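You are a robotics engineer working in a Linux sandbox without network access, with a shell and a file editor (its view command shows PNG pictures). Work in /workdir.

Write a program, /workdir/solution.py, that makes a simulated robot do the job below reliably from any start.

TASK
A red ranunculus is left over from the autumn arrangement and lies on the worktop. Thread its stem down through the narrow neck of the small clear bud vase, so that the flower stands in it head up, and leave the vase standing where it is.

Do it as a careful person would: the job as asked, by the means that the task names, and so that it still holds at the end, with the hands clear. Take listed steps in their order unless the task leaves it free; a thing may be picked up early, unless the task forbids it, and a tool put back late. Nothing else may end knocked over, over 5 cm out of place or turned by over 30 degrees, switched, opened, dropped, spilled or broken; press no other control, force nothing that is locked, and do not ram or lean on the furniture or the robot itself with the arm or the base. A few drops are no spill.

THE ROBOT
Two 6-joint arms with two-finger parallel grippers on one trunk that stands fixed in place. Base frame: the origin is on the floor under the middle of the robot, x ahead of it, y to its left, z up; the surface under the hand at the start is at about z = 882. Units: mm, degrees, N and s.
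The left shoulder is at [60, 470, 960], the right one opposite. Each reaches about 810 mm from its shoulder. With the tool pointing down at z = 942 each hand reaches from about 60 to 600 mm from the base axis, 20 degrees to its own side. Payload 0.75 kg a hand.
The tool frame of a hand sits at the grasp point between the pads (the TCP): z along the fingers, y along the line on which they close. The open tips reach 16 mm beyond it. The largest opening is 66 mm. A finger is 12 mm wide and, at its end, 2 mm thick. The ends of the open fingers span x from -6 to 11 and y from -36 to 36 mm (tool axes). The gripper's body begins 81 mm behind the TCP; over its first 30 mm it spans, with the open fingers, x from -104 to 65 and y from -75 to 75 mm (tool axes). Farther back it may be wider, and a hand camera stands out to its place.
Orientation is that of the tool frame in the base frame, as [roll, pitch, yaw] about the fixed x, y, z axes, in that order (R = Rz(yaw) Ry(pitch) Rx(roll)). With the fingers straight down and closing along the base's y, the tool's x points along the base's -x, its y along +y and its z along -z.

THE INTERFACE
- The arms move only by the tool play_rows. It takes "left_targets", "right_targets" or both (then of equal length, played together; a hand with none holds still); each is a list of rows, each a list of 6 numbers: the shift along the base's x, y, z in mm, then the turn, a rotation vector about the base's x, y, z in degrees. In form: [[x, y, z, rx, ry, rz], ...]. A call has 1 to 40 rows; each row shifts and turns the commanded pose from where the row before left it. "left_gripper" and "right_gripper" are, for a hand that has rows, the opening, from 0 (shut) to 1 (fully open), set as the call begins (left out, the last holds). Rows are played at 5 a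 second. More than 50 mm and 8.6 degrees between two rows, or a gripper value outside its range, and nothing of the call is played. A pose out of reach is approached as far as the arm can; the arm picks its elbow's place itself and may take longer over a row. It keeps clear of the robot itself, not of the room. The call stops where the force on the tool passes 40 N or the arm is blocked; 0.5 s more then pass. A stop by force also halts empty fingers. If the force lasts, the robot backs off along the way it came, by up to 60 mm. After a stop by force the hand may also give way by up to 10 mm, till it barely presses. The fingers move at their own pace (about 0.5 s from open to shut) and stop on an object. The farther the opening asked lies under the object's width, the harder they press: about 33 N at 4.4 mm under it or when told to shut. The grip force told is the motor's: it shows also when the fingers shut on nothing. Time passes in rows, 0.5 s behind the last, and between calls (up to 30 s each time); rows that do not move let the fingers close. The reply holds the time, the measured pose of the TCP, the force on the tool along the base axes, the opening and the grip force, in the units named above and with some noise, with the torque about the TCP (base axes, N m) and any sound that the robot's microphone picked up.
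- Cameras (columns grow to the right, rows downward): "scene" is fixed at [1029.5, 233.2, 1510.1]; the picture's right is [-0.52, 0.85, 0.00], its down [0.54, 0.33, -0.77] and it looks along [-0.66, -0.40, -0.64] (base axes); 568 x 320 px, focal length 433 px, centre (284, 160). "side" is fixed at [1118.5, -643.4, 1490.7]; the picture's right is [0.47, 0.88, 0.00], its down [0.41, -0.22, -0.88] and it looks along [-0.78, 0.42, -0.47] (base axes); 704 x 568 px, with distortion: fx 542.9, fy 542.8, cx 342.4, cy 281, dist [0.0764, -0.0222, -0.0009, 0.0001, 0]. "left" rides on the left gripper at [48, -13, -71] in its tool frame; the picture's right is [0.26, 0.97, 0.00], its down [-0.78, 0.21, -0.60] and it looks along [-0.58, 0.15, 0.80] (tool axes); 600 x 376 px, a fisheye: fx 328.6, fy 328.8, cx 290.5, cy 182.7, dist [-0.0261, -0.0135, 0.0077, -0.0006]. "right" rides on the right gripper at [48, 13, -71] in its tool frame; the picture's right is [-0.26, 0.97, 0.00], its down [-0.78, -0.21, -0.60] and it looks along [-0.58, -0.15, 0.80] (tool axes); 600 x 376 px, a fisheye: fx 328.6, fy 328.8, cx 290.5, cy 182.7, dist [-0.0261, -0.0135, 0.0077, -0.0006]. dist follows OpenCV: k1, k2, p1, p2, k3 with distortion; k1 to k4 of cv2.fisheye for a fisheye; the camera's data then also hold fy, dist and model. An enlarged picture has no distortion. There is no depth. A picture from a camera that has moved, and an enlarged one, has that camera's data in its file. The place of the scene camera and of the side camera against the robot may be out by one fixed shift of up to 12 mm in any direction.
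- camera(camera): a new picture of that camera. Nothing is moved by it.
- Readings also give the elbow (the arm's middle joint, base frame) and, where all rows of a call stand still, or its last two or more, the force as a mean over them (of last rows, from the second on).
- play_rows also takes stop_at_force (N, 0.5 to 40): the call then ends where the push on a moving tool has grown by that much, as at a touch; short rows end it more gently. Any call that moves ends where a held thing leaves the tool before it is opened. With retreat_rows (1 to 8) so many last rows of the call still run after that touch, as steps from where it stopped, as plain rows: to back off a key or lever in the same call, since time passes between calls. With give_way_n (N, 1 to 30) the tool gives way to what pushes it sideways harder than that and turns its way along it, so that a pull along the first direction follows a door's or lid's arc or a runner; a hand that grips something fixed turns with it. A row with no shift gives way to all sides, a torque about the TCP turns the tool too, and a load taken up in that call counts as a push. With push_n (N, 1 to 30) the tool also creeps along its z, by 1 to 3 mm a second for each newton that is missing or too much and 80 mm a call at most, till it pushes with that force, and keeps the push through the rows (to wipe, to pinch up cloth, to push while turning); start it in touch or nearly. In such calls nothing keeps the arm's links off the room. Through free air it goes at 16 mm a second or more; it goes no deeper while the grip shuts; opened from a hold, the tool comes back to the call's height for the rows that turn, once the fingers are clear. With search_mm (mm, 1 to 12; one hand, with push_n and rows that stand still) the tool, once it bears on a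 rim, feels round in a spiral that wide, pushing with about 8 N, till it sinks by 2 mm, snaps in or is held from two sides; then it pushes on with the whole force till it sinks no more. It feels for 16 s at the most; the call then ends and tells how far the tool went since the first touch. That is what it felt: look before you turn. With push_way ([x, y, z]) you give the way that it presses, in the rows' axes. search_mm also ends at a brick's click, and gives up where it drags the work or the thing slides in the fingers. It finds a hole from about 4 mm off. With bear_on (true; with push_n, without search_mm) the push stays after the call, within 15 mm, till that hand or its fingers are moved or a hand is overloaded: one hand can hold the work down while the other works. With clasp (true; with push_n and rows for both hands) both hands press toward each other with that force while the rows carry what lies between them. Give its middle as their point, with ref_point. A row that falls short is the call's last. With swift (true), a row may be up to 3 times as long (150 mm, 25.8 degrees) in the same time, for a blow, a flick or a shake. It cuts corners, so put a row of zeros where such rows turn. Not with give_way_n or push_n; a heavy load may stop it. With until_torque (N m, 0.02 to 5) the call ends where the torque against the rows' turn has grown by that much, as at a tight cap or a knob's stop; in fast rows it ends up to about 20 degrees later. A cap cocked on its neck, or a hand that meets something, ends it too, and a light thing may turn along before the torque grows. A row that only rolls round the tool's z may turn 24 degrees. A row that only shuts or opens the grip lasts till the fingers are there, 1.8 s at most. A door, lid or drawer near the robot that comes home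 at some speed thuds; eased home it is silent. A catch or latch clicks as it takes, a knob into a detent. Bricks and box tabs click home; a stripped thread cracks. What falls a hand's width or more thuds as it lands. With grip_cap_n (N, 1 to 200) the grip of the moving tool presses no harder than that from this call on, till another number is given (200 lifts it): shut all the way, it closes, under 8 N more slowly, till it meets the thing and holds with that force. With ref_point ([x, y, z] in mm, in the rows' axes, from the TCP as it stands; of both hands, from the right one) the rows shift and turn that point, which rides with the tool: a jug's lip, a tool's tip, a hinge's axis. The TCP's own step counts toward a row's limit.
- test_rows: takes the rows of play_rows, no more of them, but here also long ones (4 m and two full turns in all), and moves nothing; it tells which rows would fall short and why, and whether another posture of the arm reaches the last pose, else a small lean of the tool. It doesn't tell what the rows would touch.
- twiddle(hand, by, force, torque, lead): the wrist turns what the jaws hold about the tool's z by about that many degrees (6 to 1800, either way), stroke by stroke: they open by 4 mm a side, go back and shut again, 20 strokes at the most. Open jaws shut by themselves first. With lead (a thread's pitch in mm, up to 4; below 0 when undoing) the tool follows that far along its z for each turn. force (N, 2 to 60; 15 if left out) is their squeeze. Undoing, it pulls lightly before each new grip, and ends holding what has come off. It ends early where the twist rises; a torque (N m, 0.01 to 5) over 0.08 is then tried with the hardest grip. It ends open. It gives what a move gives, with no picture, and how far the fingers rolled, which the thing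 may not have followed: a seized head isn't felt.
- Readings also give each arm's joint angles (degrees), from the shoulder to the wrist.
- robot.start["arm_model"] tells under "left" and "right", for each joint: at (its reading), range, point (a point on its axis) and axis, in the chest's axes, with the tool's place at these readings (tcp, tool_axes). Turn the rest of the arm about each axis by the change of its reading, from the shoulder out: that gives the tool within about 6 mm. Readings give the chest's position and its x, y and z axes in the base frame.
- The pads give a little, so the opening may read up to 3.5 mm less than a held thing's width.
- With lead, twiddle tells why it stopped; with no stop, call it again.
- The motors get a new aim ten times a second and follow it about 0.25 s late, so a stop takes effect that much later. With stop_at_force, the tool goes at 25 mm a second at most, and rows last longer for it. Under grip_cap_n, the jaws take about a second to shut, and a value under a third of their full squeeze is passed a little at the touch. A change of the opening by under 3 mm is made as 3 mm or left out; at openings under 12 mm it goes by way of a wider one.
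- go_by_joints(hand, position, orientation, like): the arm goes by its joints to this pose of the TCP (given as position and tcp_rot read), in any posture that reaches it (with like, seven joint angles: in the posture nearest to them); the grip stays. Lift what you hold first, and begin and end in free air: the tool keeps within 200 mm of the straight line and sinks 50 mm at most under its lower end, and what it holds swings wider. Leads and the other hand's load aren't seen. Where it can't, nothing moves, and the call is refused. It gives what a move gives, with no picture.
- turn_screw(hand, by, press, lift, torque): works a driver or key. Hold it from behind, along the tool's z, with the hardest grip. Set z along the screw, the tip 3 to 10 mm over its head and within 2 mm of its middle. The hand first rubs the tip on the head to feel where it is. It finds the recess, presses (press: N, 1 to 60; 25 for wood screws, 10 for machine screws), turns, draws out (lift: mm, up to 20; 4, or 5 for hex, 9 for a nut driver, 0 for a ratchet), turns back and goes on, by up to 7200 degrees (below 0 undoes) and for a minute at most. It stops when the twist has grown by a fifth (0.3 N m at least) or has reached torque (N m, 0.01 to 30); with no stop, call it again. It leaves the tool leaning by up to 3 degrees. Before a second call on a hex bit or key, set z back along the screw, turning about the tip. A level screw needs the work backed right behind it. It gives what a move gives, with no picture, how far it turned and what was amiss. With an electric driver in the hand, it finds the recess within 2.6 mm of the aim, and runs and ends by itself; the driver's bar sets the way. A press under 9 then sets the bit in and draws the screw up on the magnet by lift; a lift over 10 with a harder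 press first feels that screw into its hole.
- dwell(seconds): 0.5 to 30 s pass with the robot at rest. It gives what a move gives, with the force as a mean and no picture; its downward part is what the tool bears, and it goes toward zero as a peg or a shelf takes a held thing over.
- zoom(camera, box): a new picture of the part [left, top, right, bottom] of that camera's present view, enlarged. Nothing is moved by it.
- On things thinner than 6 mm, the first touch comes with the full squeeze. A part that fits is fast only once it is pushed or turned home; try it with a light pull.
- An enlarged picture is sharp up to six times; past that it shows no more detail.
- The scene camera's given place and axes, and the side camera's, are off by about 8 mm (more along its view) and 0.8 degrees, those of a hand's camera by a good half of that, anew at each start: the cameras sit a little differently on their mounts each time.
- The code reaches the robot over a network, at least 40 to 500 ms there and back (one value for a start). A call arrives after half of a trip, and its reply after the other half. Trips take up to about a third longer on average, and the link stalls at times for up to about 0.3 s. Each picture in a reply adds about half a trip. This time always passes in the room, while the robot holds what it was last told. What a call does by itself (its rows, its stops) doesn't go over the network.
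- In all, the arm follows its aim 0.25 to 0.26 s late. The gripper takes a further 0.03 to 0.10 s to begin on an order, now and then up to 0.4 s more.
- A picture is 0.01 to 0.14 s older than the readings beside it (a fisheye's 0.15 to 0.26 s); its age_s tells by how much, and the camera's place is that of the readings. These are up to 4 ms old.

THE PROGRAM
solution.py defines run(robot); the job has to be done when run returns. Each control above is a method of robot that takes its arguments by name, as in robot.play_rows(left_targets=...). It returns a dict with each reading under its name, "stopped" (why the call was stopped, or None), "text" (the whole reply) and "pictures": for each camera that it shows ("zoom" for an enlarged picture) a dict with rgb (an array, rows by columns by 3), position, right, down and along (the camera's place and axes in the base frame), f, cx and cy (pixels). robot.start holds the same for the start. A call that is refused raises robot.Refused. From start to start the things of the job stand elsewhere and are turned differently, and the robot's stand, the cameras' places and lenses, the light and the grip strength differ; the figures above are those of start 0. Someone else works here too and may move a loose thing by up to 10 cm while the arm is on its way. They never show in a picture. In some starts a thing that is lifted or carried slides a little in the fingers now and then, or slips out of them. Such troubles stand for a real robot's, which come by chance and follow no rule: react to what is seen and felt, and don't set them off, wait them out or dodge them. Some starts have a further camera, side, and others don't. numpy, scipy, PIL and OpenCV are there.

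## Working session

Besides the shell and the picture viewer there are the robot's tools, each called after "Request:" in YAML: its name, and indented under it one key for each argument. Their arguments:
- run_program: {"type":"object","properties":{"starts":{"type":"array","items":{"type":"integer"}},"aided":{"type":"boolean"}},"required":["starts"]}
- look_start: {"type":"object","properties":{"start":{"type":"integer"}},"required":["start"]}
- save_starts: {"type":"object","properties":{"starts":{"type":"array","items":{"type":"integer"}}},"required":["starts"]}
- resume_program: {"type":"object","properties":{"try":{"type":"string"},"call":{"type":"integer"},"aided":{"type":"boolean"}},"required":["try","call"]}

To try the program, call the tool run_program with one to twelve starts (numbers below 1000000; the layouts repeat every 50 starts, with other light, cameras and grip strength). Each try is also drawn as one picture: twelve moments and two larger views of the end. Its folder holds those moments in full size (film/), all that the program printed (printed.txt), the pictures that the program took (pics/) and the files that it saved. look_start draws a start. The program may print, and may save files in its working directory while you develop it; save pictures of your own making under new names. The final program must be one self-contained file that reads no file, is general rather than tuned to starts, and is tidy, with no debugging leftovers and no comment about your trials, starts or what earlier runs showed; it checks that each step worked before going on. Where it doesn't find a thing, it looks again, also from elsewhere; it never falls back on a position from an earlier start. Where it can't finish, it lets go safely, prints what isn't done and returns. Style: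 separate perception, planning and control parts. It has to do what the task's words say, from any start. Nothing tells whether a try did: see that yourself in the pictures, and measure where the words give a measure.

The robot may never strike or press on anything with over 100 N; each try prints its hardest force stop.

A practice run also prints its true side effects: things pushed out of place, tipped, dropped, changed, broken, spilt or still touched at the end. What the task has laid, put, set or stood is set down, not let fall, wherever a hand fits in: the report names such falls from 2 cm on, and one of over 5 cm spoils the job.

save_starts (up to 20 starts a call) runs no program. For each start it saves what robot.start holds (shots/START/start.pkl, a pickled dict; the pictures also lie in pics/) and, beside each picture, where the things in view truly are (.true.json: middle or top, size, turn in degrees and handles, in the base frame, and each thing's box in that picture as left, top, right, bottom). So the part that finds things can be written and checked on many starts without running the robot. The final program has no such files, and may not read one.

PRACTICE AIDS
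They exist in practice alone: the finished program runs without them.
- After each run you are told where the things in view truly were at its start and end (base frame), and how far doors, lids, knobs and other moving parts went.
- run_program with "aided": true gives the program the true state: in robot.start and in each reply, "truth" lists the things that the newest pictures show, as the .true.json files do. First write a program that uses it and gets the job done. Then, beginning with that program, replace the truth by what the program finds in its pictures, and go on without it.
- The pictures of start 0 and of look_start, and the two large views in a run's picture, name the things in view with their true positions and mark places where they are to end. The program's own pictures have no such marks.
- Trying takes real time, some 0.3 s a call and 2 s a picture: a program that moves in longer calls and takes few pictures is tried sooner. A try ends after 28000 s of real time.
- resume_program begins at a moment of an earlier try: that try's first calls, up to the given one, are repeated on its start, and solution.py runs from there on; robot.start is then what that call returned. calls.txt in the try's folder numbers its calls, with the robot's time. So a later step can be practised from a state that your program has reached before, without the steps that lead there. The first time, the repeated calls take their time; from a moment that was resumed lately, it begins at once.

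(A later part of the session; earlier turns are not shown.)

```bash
                if trouble:
                    self.recover(put_back=isinstance(trouble, BadHold) or count % 3 == 0)
                trouble = None
                stands = self.attempt()
            except Trouble as new:
                trouble = new
                print(f"Starting over: {trouble}.")
            if stands:
                break
        self.wind_up(unsettled=trouble is not None)
        print("The flower stands in the vase." if stands else "Not done: the flower does not show standing in the vase.")


def run(robot):
    Job(robot).run()


_run = run  # DBG
def run(robot):  # DBG
    import sys, contextlib  # DBG
    with open("log.txt", "w") as f, contextlib.redirect_stdout(f):  # DBG
        _run(robot)  # DBG
    print([l.strip()[l.find("Starting") if "Starting" in l else -60:][:110] for l in open("log.txt") if any(k in l for k in ("Starting", "Not done", "stands", "plan", "Could"))])  # DBG
EOF
cat > tools/t2.py <<'EOF'
from common import *
import time
st=pickle.load(open(f'shots/0/start.pkl','rb'))
class R_: start=st
M=Machine(R_); H={n:Hand(M,n) for n in('left','right')}; arms=[h.arm for h in H.values()]
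print([i for i in range(40) if 'side' not in pickle.load(open(f'shots/{i}/start.pkl','rb'))['pictures']])
for i in (map(int,sys.argv[1:]) if sys.argv[1:] else range(40)):
    f,v,c=layout(i); stem=Stem(lying_nodes(f[0]-60,f[1]+49,np.radians(140.6),14.))
    room=Room(v,Pose(c,np.eye(3))); out=f'{i:2d} f{f[:2]} v{v[:2]} '; t=time.time()
    for k in range(3):
        g,mv=plan_pick(room,arms,stem)
        if g is None: out+=' NONE'; break
        out+=f' | {g.arm.name[0]} {g.lean:2d} {g.roll:3d} pick {g.margin(room,stem):3.0f}'
        if mv is None: break
        stem=stem.moved(mv); out+=f' move {mv*[1,1,57.3]} {g.margin(room,stem):3.0f}'
    if g:
        held=stem.seen_from(g.pose(stem)); az,mg=plan_threading(room,g.arm,held)
        out+=f' thr {mg.round().astype(int)} {np.degrees(az).round().astype(int)}'
    print(out,round(time.time()-t,1))
EOF
tools/build.sh; python tools/t2.py
```

```text
1812 solution.py
[]
 0 f[510. -31.] v[601. 129.]  | r  0 -28 pick  50 move [-25.  75. -30.]  50 | l 18   0 pick  44 thr [35 31 37 23 23] [ 5 10 15 22 25] 0.5
 1 f[460. -31.] v[468. 131.]  | r  0 -15 pick  71 thr [31 44 46 41 38] [38 35 35 35 35] 0.2
 2 f[460.  19.] v[359. 161.]  | l 18   0 pick  42 thr [83 91 73 62 59] [25 25 25 25 25] 0.2
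 3 f[510. -81.] v[626.  68.]  | r  0 -15 pick  71 move [-25. 100. -30.]  38 | l 10 -15 pick  27 thr [21 13 20  9  7] [-18  -5   0   7  10] 0.5
 4 f[460. -81.] v[511.  82.]  | r  0   0 pick  33 thr [39 51 46 43 39] [70 70 70 70 70] 0.2
 5 f[460. -31.] v[438. 122.]  | r  0 -15 pick  71 thr [52 61 59 50 47] [32 32 32 32 32] 0.2
 6 f[460.  19.] v[353. 168.]  | l 18   0 pick  41 thr [89 86 67 55 52] [22 22 22 22 22] 0.2
 7 f[460. -31.] v[481. 106.]  | r  0 -15 pick  71 thr [40 57 59 58 54] [30 30 30 30 30] 0.2
 8 f[460. -31.] v[407. 114.]  | r  0 -15 pick  71 thr [73 76 68 58 55] [30 30 30 30 30] 0.2
 9 f[460.  19.] v[354. 182.]  | l 18   0 pick  46 thr [92 75 55 42 38] [22 22 22 22 22] 0.2
10 f[460. -31.] v[429. 113.]  | r  0 -15 pick  71 thr [63 73 69 57 54] [30 30 30 30 30] 0.2
11 f[510.  19.] v[495. 166.]  | l 25 -15 pick  36 thr [67 76 65 55 33] [18 18 18 18 18] 0.2
12 f[460. -81.] v[344.  77.]  | r  0   0 pick  33 thr [78 77 58 45 40] [30 30 30 30 30] 0.2
13 f[460. -81.] v[496.  56.]  | r  0   0 pick  33 thr [63 75 71 64 58] [75 75 75 75 75] 0.2
14 f[510. -81.] v[507.  71.]  | r  0 -15 pick  71 thr [31 59 57 51 50] [72 72 72 72 72] 0.2
15 f[460.  19.] v[469. 158.]  | l 18   0 pick  32 thr [70 84 76 64 52] [28 28 28 30 30] 0.2
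16 f[510. -31.] v[573. 116.]  | r  0 -15 pick  31 move [-25.  25.   0.]  30 | l 25   0 pick  35 thr [36 44 47 33 31] [ 2  7 12 18 20] 0.5
17 f[460.  19.] v[376. 157.]  | l 18   0 pick  42 thr [88 89 76 66 63] [25 25 25 25 25] 0.2
18 f[460. -31.] v[512. 125.]  | l 25   0 pick  29 thr [43 56 54 36 30] [15 18 22 25 25] 0.2
19 f[460. -31.] v[419. 117.]  | r  0 -15 pick  71 thr [63 73 65 55 52] [30 30 30 30 30] 0.2
20 f[460. -81.] v[527.  66.]  | r  0   0 pick  33 thr [36 58 60 60 58] [70 70 70 70 70] 0.2
21 f[460.  19.] v[470. 171.]  | l 18   0 pick  44 thr [73 72 63 52 39] [30 30 30 30 30] 0.2
22 f[460. -81.] v[483.  85.]  | r  0   0 pick  33 thr [53 53 43 35 33] [72 72 72 72 72] 0.2
23 f[510. -31.] v[549. 108.]  | r  0 -15 pick  31 move [-25.  25.   0.]  30 | l 25   0 pick  35 thr [38 51 54 36 31] [ 5  7 12 15 15] 0.5
24 f[460.  19.] v[391. 166.]  | l 18   0 pick  50 thr [87 78 68 57 54] [28 28 28 28 28] 0.2
25 f[510.  19.] v[609. 179.]  | l 25   0 pick  39 thr [35 47 47 32 31] [10 15 20 25 28] 0.1
26 f[460. -31.] v[429. 125.]  | r  0 -15 pick  71 thr [54 64 56 47 44] [32 32 32 32 32] 0.2
27 f[460. -31.] v[497. 133.]  | l 25   0 pick  29 thr [40 60 51 35 29] [20 22 25 28 28] 0.2
28 f[510. -81.] v[399.  72.]  | r  0 -15 pick  71 thr [74 70 59 51 51] [82 82 82 82 82] 0.2
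29 f[460. -81.] v[573.  63.]  | r  0   0 pick  33 thr [28 43 50 45 41] [28 25 25 28 28] 0.2
30 f[460. -81.] v[459.  79.]  | r  0   0 pick  33 thr [69 57 48 42 40] [78 78 78 78 78] 0.2
31 f[460.  19.] v[449. 177.]  | l 18   0 pick  44 thr [71 66 56 46 42] [35 35 35 35 35] 0.2
32 f[460.  19.] v[326. 174.]  | l 18   0 pick  40 thr [97 84 65 54 50] [0 0 0 0 0] 0.2
33 f[510. -81.] v[593.  67.]  | r  0 -15 pick  71 move [-25. 100. -30.]  38 | l 10 -15 pick  27 thr [27 22 30 17 16] [-7  0  5 10 15] 0.4
34 f[460. -31.] v[559. 117.]  | l 25   0 pick  29 thr [29 47 50 32 30] [ 7 10 15 18 20] 0.2
35 f[460.  19.] v[499. 154.]  | l 18   0 pick  45 thr [68 88 72 66 56] [22 25 28 30 30] 0.2
36 f[460.  19.] v[511. 194.]  | l 18   0 pick  50 thr [68 51 39 34 31] [30 32 35 38 38] 0.2
37 f[460. -31.] v[374. 121.]  | r  0 -15 pick  71 thr [81 73 62 51 48] [32 32 32 32 32] 0.2
38 f[460.  19.] v[363. 158.]  | l 18   0 pick  41 thr [84 92 75 65 62] [25 25 25 25 25] 0.2
39 f[460. -31.] v[534. 126.]  | l 25   0 pick  29 thr [38 50 51 31 29] [12 15 20 22 25] 0.2
```

Request:
run_program:
  starts: [0,25,4,12,2,3]

```text
start 0: the program ran to its end; ended at 198 s after 116 calls; force stops 0; side effects: none; picture: runs/018_start0/film.png
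truly, at the start (base frame, mm): ranunculus middle [510.0, -31.0, 893.0], turned 115.0 degrees; bud vase top [601.0, 129.0, 892.0], turned -36.0 degrees; food waste caddy handle middle [436.0, 300.0, 1033.0], turned to -94.0 degrees (shut -94.0, open 94.0); food waste caddy lid middle [531.0, 300.0, 1075.0], turned to -0.0 degrees (shut 0.0, open 108.0); food waste caddy middle [530.0, 300.0, 974.0], turned 90.0 degrees; bud vase middle [601.0, 129.0, 955.0], turned -36.0 degrees
truly, at the end (base frame, mm): ranunculus middle [590.0, 126.0, 1010.0], turned -69.0 degrees; bud vase top [601.0, 129.0, 892.0], turned -36.0 degrees; food waste caddy handle middle [436.0, 300.0, 1033.0], turned to -94.0 degrees (shut -94.0, open 94.0); food waste caddy lid middle [531.0, 300.0, 1075.0], turned to -0.0 degrees (shut 0.0, open 108.0); food waste caddy middle [530.0, 300.0, 974.0], turned 90.0 degrees
truly, parts that move: food waste caddy handle turns from -94 (shut) to 94 (open) degrees: -94 at the start, -94 to -94 on the way, -94 at the end; food waste caddy lid turns from 0 (shut) to 108 (open) degrees: -0 at the start, -0 to -0 on the way, -0 at the end; leaf mist bottle trigger turns from 0 (shut) to 20 (open) degrees: -0 at the start, -0 to -0 on the way, -0 at the end
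['plan right 0 -28 [-25.         100.          -0.52359878]', 'plan left 18 0 None', 'The flower stands in the vase.']

start 25: the program ran to its end; ended at 104 s after 69 calls; force stops 0; side effects: none; picture: runs/018_start25/film.png
truly, at the start (base frame, mm): ranunculus middle [510.0, 19.0, 893.0], turned 115.0 degrees; bud vase top [609.0, 179.0, 892.0], turned 99.0 degrees; food waste caddy handle middle [436.0, 350.0, 1033.0], turned to -94.0 degrees (shut -94.0, open 94.0); food waste caddy lid middle [531.0, 350.0, 1075.0], turned to -0.0 degrees (shut 0.0, open 108.0); food waste caddy middle [530.0, 350.0, 974.0], turned 90.0 degrees; bud vase middle [609.0, 179.0, 955.0], turned 99.0 degrees
truly, at the end (base frame, mm): ranunculus middle [609.0, 171.0, 999.0], turned 0.0 degrees; bud vase top [609.0, 179.0, 892.0], turned 99.0 degrees; food waste caddy handle middle [436.0, 350.0, 1033.0], turned to -94.0 degrees (shut -94.0, open 94.0); food waste caddy lid middle [531.0, 350.0, 1075.0], turned to -0.0 degrees (shut 0.0, open 108.0); food waste caddy middle [530.0, 350.0, 974.0], turned 90.0 degrees
truly, parts that move: food waste caddy handle turns from -94 (shut) to 94 (open) degrees: -94 at the start, -94 to -94 on the way, -94 at the end; food waste caddy lid turns from 0 (shut) to 108 (open) degrees: -0 at the start, -0 to -0 on the way, -0 at the end; leaf mist bottle trigger turns from 0 (shut) to 20 (open) degrees: -0 at the start, -0 to -0 on the way, -0 at the end
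['plan left 25 0 None', 'The flower stands in the vase.']

start 4: the program ran to its end; ended at 134 s after 92 calls; force stops 0; side effects: none; picture: runs/018_start4/film.png
truly, at the start (base frame, mm): ranunculus middle [460.0, -81.0, 893.0], turned 115.0 degrees; bud vase top [511.0, 82.0, 892.0], turned -18.0 degrees; food waste caddy handle middle [386.0, 250.0, 1033.0], turned to -94.0 degrees (shut -94.0, open 94.0); food waste caddy lid middle [481.0, 250.0, 1075.0], turned to -0.0 degrees (shut 0.0, open 108.0); food waste caddy middle [480.0, 250.0, 974.0], turned 90.0 degrees; bud vase middle [511.0, 82.0, 955.0], turned -18.0 degrees
truly, at the end (base frame, mm): ranunculus middle [511.0, 74.0, 998.0], turned -12.0 degrees; bud vase top [511.0, 82.0, 892.0], turned -18.0 degrees; food waste caddy handle middle [386.0, 250.0, 1033.0], turned to -94.0 degrees (shut -94.0, open 94.0); food waste caddy lid middle [481.0, 250.0, 1075.0], turned to -0.0 degrees (shut 0.0, open 108.0); food waste caddy middle [480.0, 250.0, 974.0], turned 90.0 degrees
truly, parts that move: food waste caddy handle turns from -94 (shut) to 94 (open) degrees: -94 at the start, -94 to -94 on the way, -94 at the end; food waste caddy lid turns from 0 (shut) to 108 (open) degrees: -0 at the start, -0 to -0 on the way, -0 at the end; leaf mist bottle trigger turns from 0 (shut) to 20 (open) degrees: -0 at the start, -0 to -0 on the way, -0 at the end
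['plan right 0 -15 None', 'The flower stands in the vase.']

start 12: the program ran to its end; ended at 1362 s after 772 calls; force stops 0; side effects: bud vase tipped; bud vase was pushed out of place; picture: runs/018_start12/film.png
truly, at the start (base frame, mm): ranunculus middle [460.0, -81.0, 893.0], turned 115.0 degrees; bud vase top [344.0, 77.0, 892.0], turned -104.0 degrees; food waste caddy handle middle [386.0, 250.0, 1033.0], turned to -94.0 degrees (shut -94.0, open 94.0); food waste caddy lid middle [481.0, 250.0, 1075.0], turned to -0.0 degrees (shut 0.0, open 108.0); bud vase middle [344.0, 77.0, 955.0], turned -104.0 degrees; food waste caddy middle [480.0, 250.0, 974.0], turned 90.0 degrees
truly, at the end (base frame, mm): ranunculus middle [497.0, -115.0, 903.0], turned -152.0 degrees; bud vase top [411.0, 48.0, 914.0], turned 21.0 degrees; food waste caddy handle middle [386.0, 250.0, 1033.0], turned to -94.0 degrees (shut -94.0, open 94.0); food waste caddy lid middle [481.0, 250.0, 1075.0], turned to -0.0 degrees (shut 0.0, open 108.0); food waste caddy middle [480.0, 250.0, 974.0], turned 90.0 degrees
truly, parts that move: food waste caddy handle turns from -94 (shut) to 94 (open) degrees: -94 at the start, -94 to -94 on the way, -94 at the end; food waste caddy lid turns from 0 (shut) to 108 (open) degrees: -0 at the start, -0 to -0 on the way, -0 at the end; leaf mist bottle trigger turns from 0 (shut) to 20 (open) degrees: -0 at the start, -0 to -0 on the way, -0 at the end
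['plan right 0 0 None', 'Starting over: found no vase on the worktop.', 'Starting over: found no vase on the worktop.', 'Starting over: found no vase on the worktop.', 'Starting over: found no vase on the worktop.', 'Starting over: found no vase on the worktop.', 'Starting over: found no vase on the worktop.', 'Starting over: found no vase on the worktop.', 'Starting over: found no vase on the worktop.', 'Starting over: found no vase on the worktop.', 'Starting over: found no vase on the worktop.', 'Starting over: found no vase on the worktop.', 'Not done: the flower does not show standing in the vase.']

start 2: the program ran to its end; ended at 103 s after 64 calls; force stops 0; side effects: none; picture: runs/018_start2/film.png
truly, at the start (base frame, mm): ranunculus middle [460.0, 19.0, 893.0], turned 115.0 degrees; bud vase top [359.0, 161.0, 892.0], turned -154.0 degrees; food waste caddy handle middle [386.0, 350.0, 1033.0], turned to -94.0 degrees (shut -94.0, open 94.0); food waste caddy lid middle [481.0, 350.0, 1075.0], turned to -0.0 degrees (shut 0.0, open 108.0); bud vase middle [359.0, 161.0, 955.0], turned -154.0 degrees; food waste caddy middle [480.0, 350.0, 974.0], turned 90.0 degrees; woody acacia branch middle [764.0, -675.0, 890.0], turned -5.0 degrees
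truly, at the end (base frame, mm): ranunculus middle [358.0, 154.0, 998.0], turned -7.0 degrees; bud vase top [359.0, 161.0, 892.0], turned -154.0 degrees; food waste caddy handle middle [386.0, 350.0, 1033.0], turned to -94.0 degrees (shut -94.0, open 94.0); food waste caddy lid middle [481.0, 350.0, 1075.0], turned to -0.0 degrees (shut 0.0, open 108.0); food waste caddy middle [480.0, 350.0, 974.0], turned 90.0 degrees; bud vase middle [359.0, 161.0, 955.0], turned -154.0 degrees
truly, parts that move: food waste caddy handle turns from -94 (shut) to 94 (open) degrees: -94 at the start, -94 to -94 on the way, -94 at the end; food waste caddy lid turns from 0 (shut) to 108 (open) degrees: -0 at the start, -0 to -0 on the way, -0 at the end
['plan left 18 0 None', 'The flower stands in the vase.']

start 3: the program ran to its end; ended at 351 s after 187 calls; force stops 1, the hardest at 40 N; side effects: none; picture: runs/018_start3/film.png
truly, at the start (base frame, mm): ranunculus middle [510.0, -81.0, 893.0], turned 115.0 degrees; bud vase top [626.0, 68.0, 892.0], turned 168.0 degrees; food waste caddy handle middle [436.0, 250.0, 1033.0], turned to -94.0 degrees (shut -94.0, open 94.0); food waste caddy lid middle [531.0, 250.0, 1075.0], turned to -0.0 degrees (shut 0.0, open 108.0); food waste caddy middle [530.0, 250.0, 974.0], turned 90.0 degrees; bud vase middle [626.0, 68.0, 955.0], turned 168.0 degrees
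truly, at the end (base frame, mm): ranunculus middle [459.0, -21.0, 893.0], turned -179.0 degrees; bud vase top [626.0, 68.0, 892.0], turned 168.0 degrees; food waste caddy handle middle [436.0, 250.0, 1033.0], turned to -94.0 degrees (shut -94.0, open 94.0); food waste caddy lid middle [531.0, 250.0, 1075.0], turned to -0.0 degrees (shut 0.0, open 108.0); food waste caddy middle [530.0, 250.0, 974.0], turned 90.0 degrees
truly, parts that move: food waste caddy handle turns from -94 (shut) to 94 (open) degrees: -94 at the start, -94 to -94 on the way, -94 at the end; food waste caddy lid turns from 0 (shut) to 108 (open) degrees: -0 at the start, -0 to -0 on the way, -0 at the end; leaf mist bottle trigger turns from 0 (shut) to 20 (open) degrees: -0 at the start, -0 to -0 on the way, -0 at the end
['plan right 0 -15 [-25.         100.          -0.52359878]', 'Starting over: neither hand can take the flower where it lies.', 'Starting over: neither hand can take the flower where it lies.', 'Starting over: neither hand can take the flower where it lies.', 'plan left 18 0 None', 'Starting over: the left arm did not get there: stopped in row 3 (left hand): the force on the tool passed its ', 'Starting over: the vase cannot be reached with this hold.', 'Starting over: neither hand can take the flower where it lies.', 'Starting over: neither hand can take the flower where it lies.', 'Starting over: neither hand can take the flower where it lies.', 'Starting over: neither hand can take the flower where it lies.', 'Starting over: neither hand can take the flower where it lies.', 'Starting over: neither hand can take the flower where it lies.', 'Not done: the flower does not show standing in the vase.']
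```

```bash
cd /workdir && for s in 12 3 0; do echo "=== $s"; cut -c1-250 runs/018_start$s/log.txt | head -$([ $s = 12 ] && echo 26 || echo 62); done
```

```text
=== 12
 scene F0.73 V?0.47>0.67/0.85 V0.67[343  68] C0.33[460 242]
 side F0.00 V0.68[338 106] C0.58[476 278]
plan right 0 0 None
 scene F0.76 V?0.47>0.68/0.85 V0.68[343  68] C0.32[468 242]
  under 0.89 [-9.4 17.1] [ 2.4 16. ] 0/0 m27  under 0.93 [  1.7 -10. ] [ 2.5 15.2] 0/0 m31 feel [16.5 11.7  4.2  4.1  3.8] F16  under 0.79 [ 2.4 -2.7] [ 2.5 16.4] along -3.2 across 0.2 sag 3.8
 pads 18 width 1.1 V?0.47>0.67/0.85 V0.67[343  68] C0.32[468 242]
  threading [72. 70. 57. 44. 38.] [30. 30. 30. 30. 30.]
 pads 18 width 1.1 V?0.47>0.68/0.87 V0.68[343  68] C0.32[468 242]
  scene 0.60 0.86 83  side 0.81 0.84 59 miss 0.1 spread 0.38 | shift [ 19. -10.] depth -36 off 13.3 hold 95
  threading [72. 69. 48. 38. 36.] [35. 35. 35. 35. 35.]
  scene 0.65 0.84 79  side 0.73 0.52 32 miss 0.2 spread 0.38 | shift [-0.  1.] depth -16 off 0.5 hold 93
  threading [72. 67. 47. 38. 35.] [35. 35. 35. 35. 35.]
  scene 0.64 0.78 80  side 0.56 0.26 30 miss 0.2 spread 0.38 | shift [ 0. -0.] depth 19 off 1.4 hold 97
  scene 0.67 0.81 76  side 0.59 0.37 31 miss 0.2 spread 0.38 | shift [ 1. -3.] depth 41 off 3.6 hold 95
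  scene 0.65 0.74 74  side 0.53 0.31 28 miss 0.2 spread 0.38 | shift [-2. -1.] depth 71 off 1.4 hold 99
  scene 0.20 0.17 None  side 0.15 0.19 None  left 0.34 0.20 None  left 0.27 0.25 None  left 0.23 0.08 None V?0.29>0.24/0.07 V?0.28>0.23/0.07 V?0.26>0.26/0.06 V?0.38>0.30/0.35 V?0.35>0.31/0.29 V?0.34>0.30/0.32 V?0.34>0.30/0.36 V?0.34>0.39/0.34 V?0.32>
 V?0.29>0.25/0.06 V?0.28>0.24/0.07 V?0.26>0.27/-0.10 C0.57[476 278]
 right F0.39 V?0.32>0.28/0.31 V?0.31>0.33/0.32 V?0.31>0.20/0.23 C0.25[456 288]
 right F0.31 V?0.34>0.39/0.32 V?0.33>0.27/0.36 V?0.30>0.26/0.32 C0.20[322  45]
 V?0.30>0.32/0.15 V?0.27>0.21/0.23 V?0.26>0.32/0.35 C0.27[385 356]
 left F0.92 V?0.35>0.22/0.02 V?0.34>0.33/0.18 V?0.28>0.30/0.43 C0.35[482 236]
Starting over: found no vase on the worktop.
 V?0.24>0.17/0.12 V?0.29>0.24/0.07 V?0.28>0.26/0.07 V?0.27>0.26/0.07 V?0.42>0.31/0.32 V?0.42>0.31/0.32 V?0.40>0.30/0.34 V?0.34>0.39/0.34 V?0.30>0.25/0.32 V?0.30>0.29/0.35 V?0.29>0.22/0.30 V?0.29>0.24/0.13 V?0.27>0.25/0.35 V?0.37>0.38/0.11 V?0.33>0.25
 V?0.28>0.25/0.06 V?0.28>0.23/0.07 V?0.26>0.28/0.06 C0.58[477 279]
 right F0.32 V?0.38>0.30/0.32 V?0.37>0.30/0.32 V?0.36>0.32/0.33 C0.25[454 291]
 right F0.30 V?0.35>0.40/0.33 V?0.34>0.26/0.32 V?0.30>0.26/0.34 C0.20[322  44]
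=== 3
 scene F0.72 V0.62[628  55] C0.26[509  16]
 side F0.62 V0.72[643  67] C0.64[544 247]
plan right 0 -15 [-25.         100.          -0.52359878]
 scene F0.75 V0.61[629  55] C0.26[509  16]
 V?0.35>0.26/0.18 V?0.33>0.27/0.29 V?0.28>0.21/0.29 C0.64[544 247]
  under 0.58 [ 4.1 -0.2] [ 2.4 15.6] 0/-15 m71  under 0.83 [-3.6  8.7] [ 2.5 12.2] 0/-15 m71 feel [12.8  8.9  5.2  1.2 -0.6 -5.7 -6.  -5.7] F8  under 0.75 [-1.1  7.8] [ 2.5 13.4] along 5.2 across 0.6 sag -5.9
 feel [5.6 0.3 0.2 0.2] F17  under 0.83 [0.2 0.3] [ 2.5 12.6] along 0.3 across -2.6 sag -5.7
 pads 27 width 0.5 feel [ 3.5  0.5 -0.7 -0.8] F18 scene F0.96 V0.61[628  55] C0.31[532  16]
Starting over: neither hand can take the flower where it lies.
 scene F0.96 V0.61[628  55] C0.31[532  16]
Starting over: neither hand can take the flower where it lies.
 scene F0.96 V0.61[628  55] C0.31[532  15]
Starting over: neither hand can take the flower where it lies.
 scene F0.96 V0.61[628  55] C0.28[526  14]
 side F0.84 V0.72[643  67] C0.64[544 247]
plan left 18 0 None
 scene F0.00 V0.60[629  55] C0.21[602  15]
 side F0.83 V0.71[643  67] C0.25[542 246]
  under 0.71 [-1.4  6.8] [ 1.9 13.4] 18/-15 m35  under 0.71 [3.4 2.6] [ 1.8 19.8] 18/-15 m30 feel [21.7 21.  14.  10.8  9.2  2.9 -0.6 -0.7 -0.8] F10  under 0.61 [-0.  -3.5] [ 1.8 21.6] along -2.3 across -2.0 sag -0.3
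 pads 25 width 1.7 V0.60[628  55] C0.28[537  14]
 V0.71[642  67] C0.48[544 248]
  threading [ 22.  -3.  -4.  -0. -37.] [-53. -78. -80. -80. -80.]
 pads 19 width 1.6 V?0.38>0.28/0.30 V?0.37>0.35/0.37 V?0.33>0.34/0.40 C0.25[419  26]
 V0.71[642  67] C0.48[540 248]
  scene 0.24 0.32 None  side 0.89 0.94 72  right 0.68 0.76 73 miss 0.3 spread 0.41 | shift [ -6. -15.] depth -36 off 14.6 hold 94
  threading [ -3.  -1.  -1.  -0. -51.] [-45. -68. -72. -75. -75.]
  scene 0.26 0.15 None  side 0.87 0.88 79  right 0.71 0.83 79 miss 0.2 spread 0.41 | shift [-0.  1.] depth -9 off 1.4 hold 93
  threading [ -6.  -4.  -3.  -0. -49.] [-45. -68. -72. -75. -75.]
Starting over: the left arm did not get there: stopped in row 3 (left hand): the force on the tool passed its limit at 40 N (the readings are from after the stop); the commanded pose is now the measured one.
 pads 17 width 1.4 pads 6 width 1.4 V?0.37>0.42/0.24 V?0.30>0.27/0.21 V?0.28>0.22/0.23 C0.26[420  14]
 V0.71[642  67] C0.36[542 244]
  threading [ -6.  -4.  -3.  -0. -52.] [-45. -68. -72. -75. -75.]
 pads 8 width 1.4 V?0.39>0.43/0.25 V?0.29>0.21/0.21 V?0.27>0.20/0.25 C0.25[424  18]
 V0.70[642  67] C0.37[545 246]
  scene 0.42 0.29 None  side 0.88 0.94 80  right 0.69 0.78 79 miss 0.2 spread 0.40 | shift [1. 1.] depth -26 off 1.9 hold 95
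  threading [ -7.  -5.  -5.  -2. -52.] [-45. -68. -72. -75. -75.]
Starting over: the vase cannot be reached with this hold.
 pads 7 width 1.4 feel [10.3  7.2  2.  -0.2 -2.4 -3.4 -3.5] F6 V0.61[628  55]  scene 0.78 0.95 None  side 0.92 0.95 None  right 0.80 0.81 None  right 0.74 0.78 None  right 0.80 0.84 None scene F0.92 V0.61[628  55] C0.29[531  16]
Starting over: neither hand can take the flower where it lies.
 V0.61[628  55]  scene 0.78 0.95 None  side 0.93 0.94 None scene F0.91 V0.62[628  55] C0.30[532  16]
Starting over: neither hand can take the flower where it lies.
 V0.61[628  55]  scene 0.78 0.95 None  side 0.92 0.94 None scene F0.92 V0.61[628  55] C0.29[531  16]
Starting over: neither hand can take the flower where it lies.
 V0.61[628  55]  scene 0.78 0.96 None  side 0.93 0.94 None scene F0.92 V0.61[628  55] C0.29[531  16]
Starting over: neither hand can take the flower where it lies.
 V0.61[628  55]  scene 0.78 0.96 None  side 0.93 0.95 None scene F0.92 V0.62[628  55] C0.29[531  16]
Starting over: neither hand can take the flower where it lies.
 V0.61[628  55]  scene 0.78 0.96 None  side 0.92 0.94 None scene F0.92 V0.62[628  55] C0.29[531  16]
Starting over: neither hand can take the flower where it lies.
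Not done: the flower does not show standing in the vase.
=== 0
 scene F0.64 V0.56[616 130] C0.43[539 300]
 side F0.92 V?0.54>0.87/0.86 V0.87[576 167] C0.37[494 352]
plan right 0 -28 [-25.         100.          -0.52359878]
 scene F0.64 V0.55[616 130] C0.43[539 300]
  under 0.90 [-21.4 -30.9] [ 2.5 12.6] 0/-28 m50  under 0.91 [-3.2  8.7] [ 2.5 13. ] 0/-28 m50 feel [17.3 16.8 10.7  7.2  3.5 -0.8 -3.3 -6.1 -8.9 -9.  -9.1] F18  under 0.85 [5.9 9.7] [ 2.5 12.6] along 0.4 across 2.3 sag -9.3
 pads 27 width 0.3 feel [11.4  6.   1.  -3.8 -3.8 -3.9] F12 scene F0.65 V0.56[616 130] C0.43[539 300]
plan left 18 0 None
 scene F0.64 V0.55[616 130] C0.42[539 300]
  under 0.90 [-7.6  8.6] [  1.9 -12.6] 18/0 m30  under 0.89 [1.3 7.7] [  1.9 -14.9] 18/0 m32 feel [12.   9.7  6.7  2.1  2.   1.9] F8  under 0.75 [-2.4  4.2] [  2.  -17.5] along 4.7 across 0.8 sag 1.9
 feel [13.   8.   7.   4.2 -0.1 -0.1 -0.3] F17  under 0.82 [-2.7  9.3] [  2.  -12.2] along 9.4 across 0.8 sag 1.7
 feel [7.5 4.  1.6 0.3 0.1] F6  under 0.73 [ 1.8 -5.4] [  2.  -16.7] along -2.9 across -1.1 sag 1.9
 pads 27 width 4.1 V?0.54>0.78/0.92 V0.78[617 131] C0.42[539 300]
  threading [36. 31. 25. 21. 20.] [20. 25. 28. 28. 30.]
 pads 16 width 4.1 V?0.55>0.77/0.93 V0.77[617 131] C0.42[539 300]
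  scene 0.72 0.91 64  side 0.77 0.81 82 miss 0.3 spread 0.64 | shift [10. 13.] depth -40 off 24.3 hold 96
  threading [36. 31. 29. 27. 28.] [25. 28. 30. 30. 30.]
  scene 0.75 0.92 78  side 0.80 0.84 80 miss 0.1 spread 0.64 | shift [2. 1.] depth -9 off 4.0 hold 95
  threading [40. 32. 29. 27. 28.] [22. 28. 30. 30. 30.]
  scene 0.75 0.88 80  side 0.82 0.86 80 miss 0.1 spread 0.64 | shift [-1.  1.] depth -7 off 0.7 hold 94
  threading [38. 32. 30. 28. 27.] [25. 28. 30. 30. 30.]
  scene 0.75 0.84 77  side 0.78 0.69 81 miss 0.1 spread 0.64 | shift [ 1. -0.] depth 15 off 1.0 hold 94
  scene 0.75 0.85 81  side 0.79 0.71 80 miss 0.1 spread 0.64 | shift [ 0. -0.] depth 45 off 1.7 hold 97
  scene 0.76 0.85 81  side 0.81 0.73 82 miss 0.1 spread 0.64 | shift [-0.  0.] depth 67 off 1.5 hold 97
  scene 0.77 0.84 97  side 0.81 0.69 104 miss 0.3 spread 0.64 | final end [ 2.  -4.6 35.2] off 6.5 head [1, 1]
The flower stands in the vase.
```

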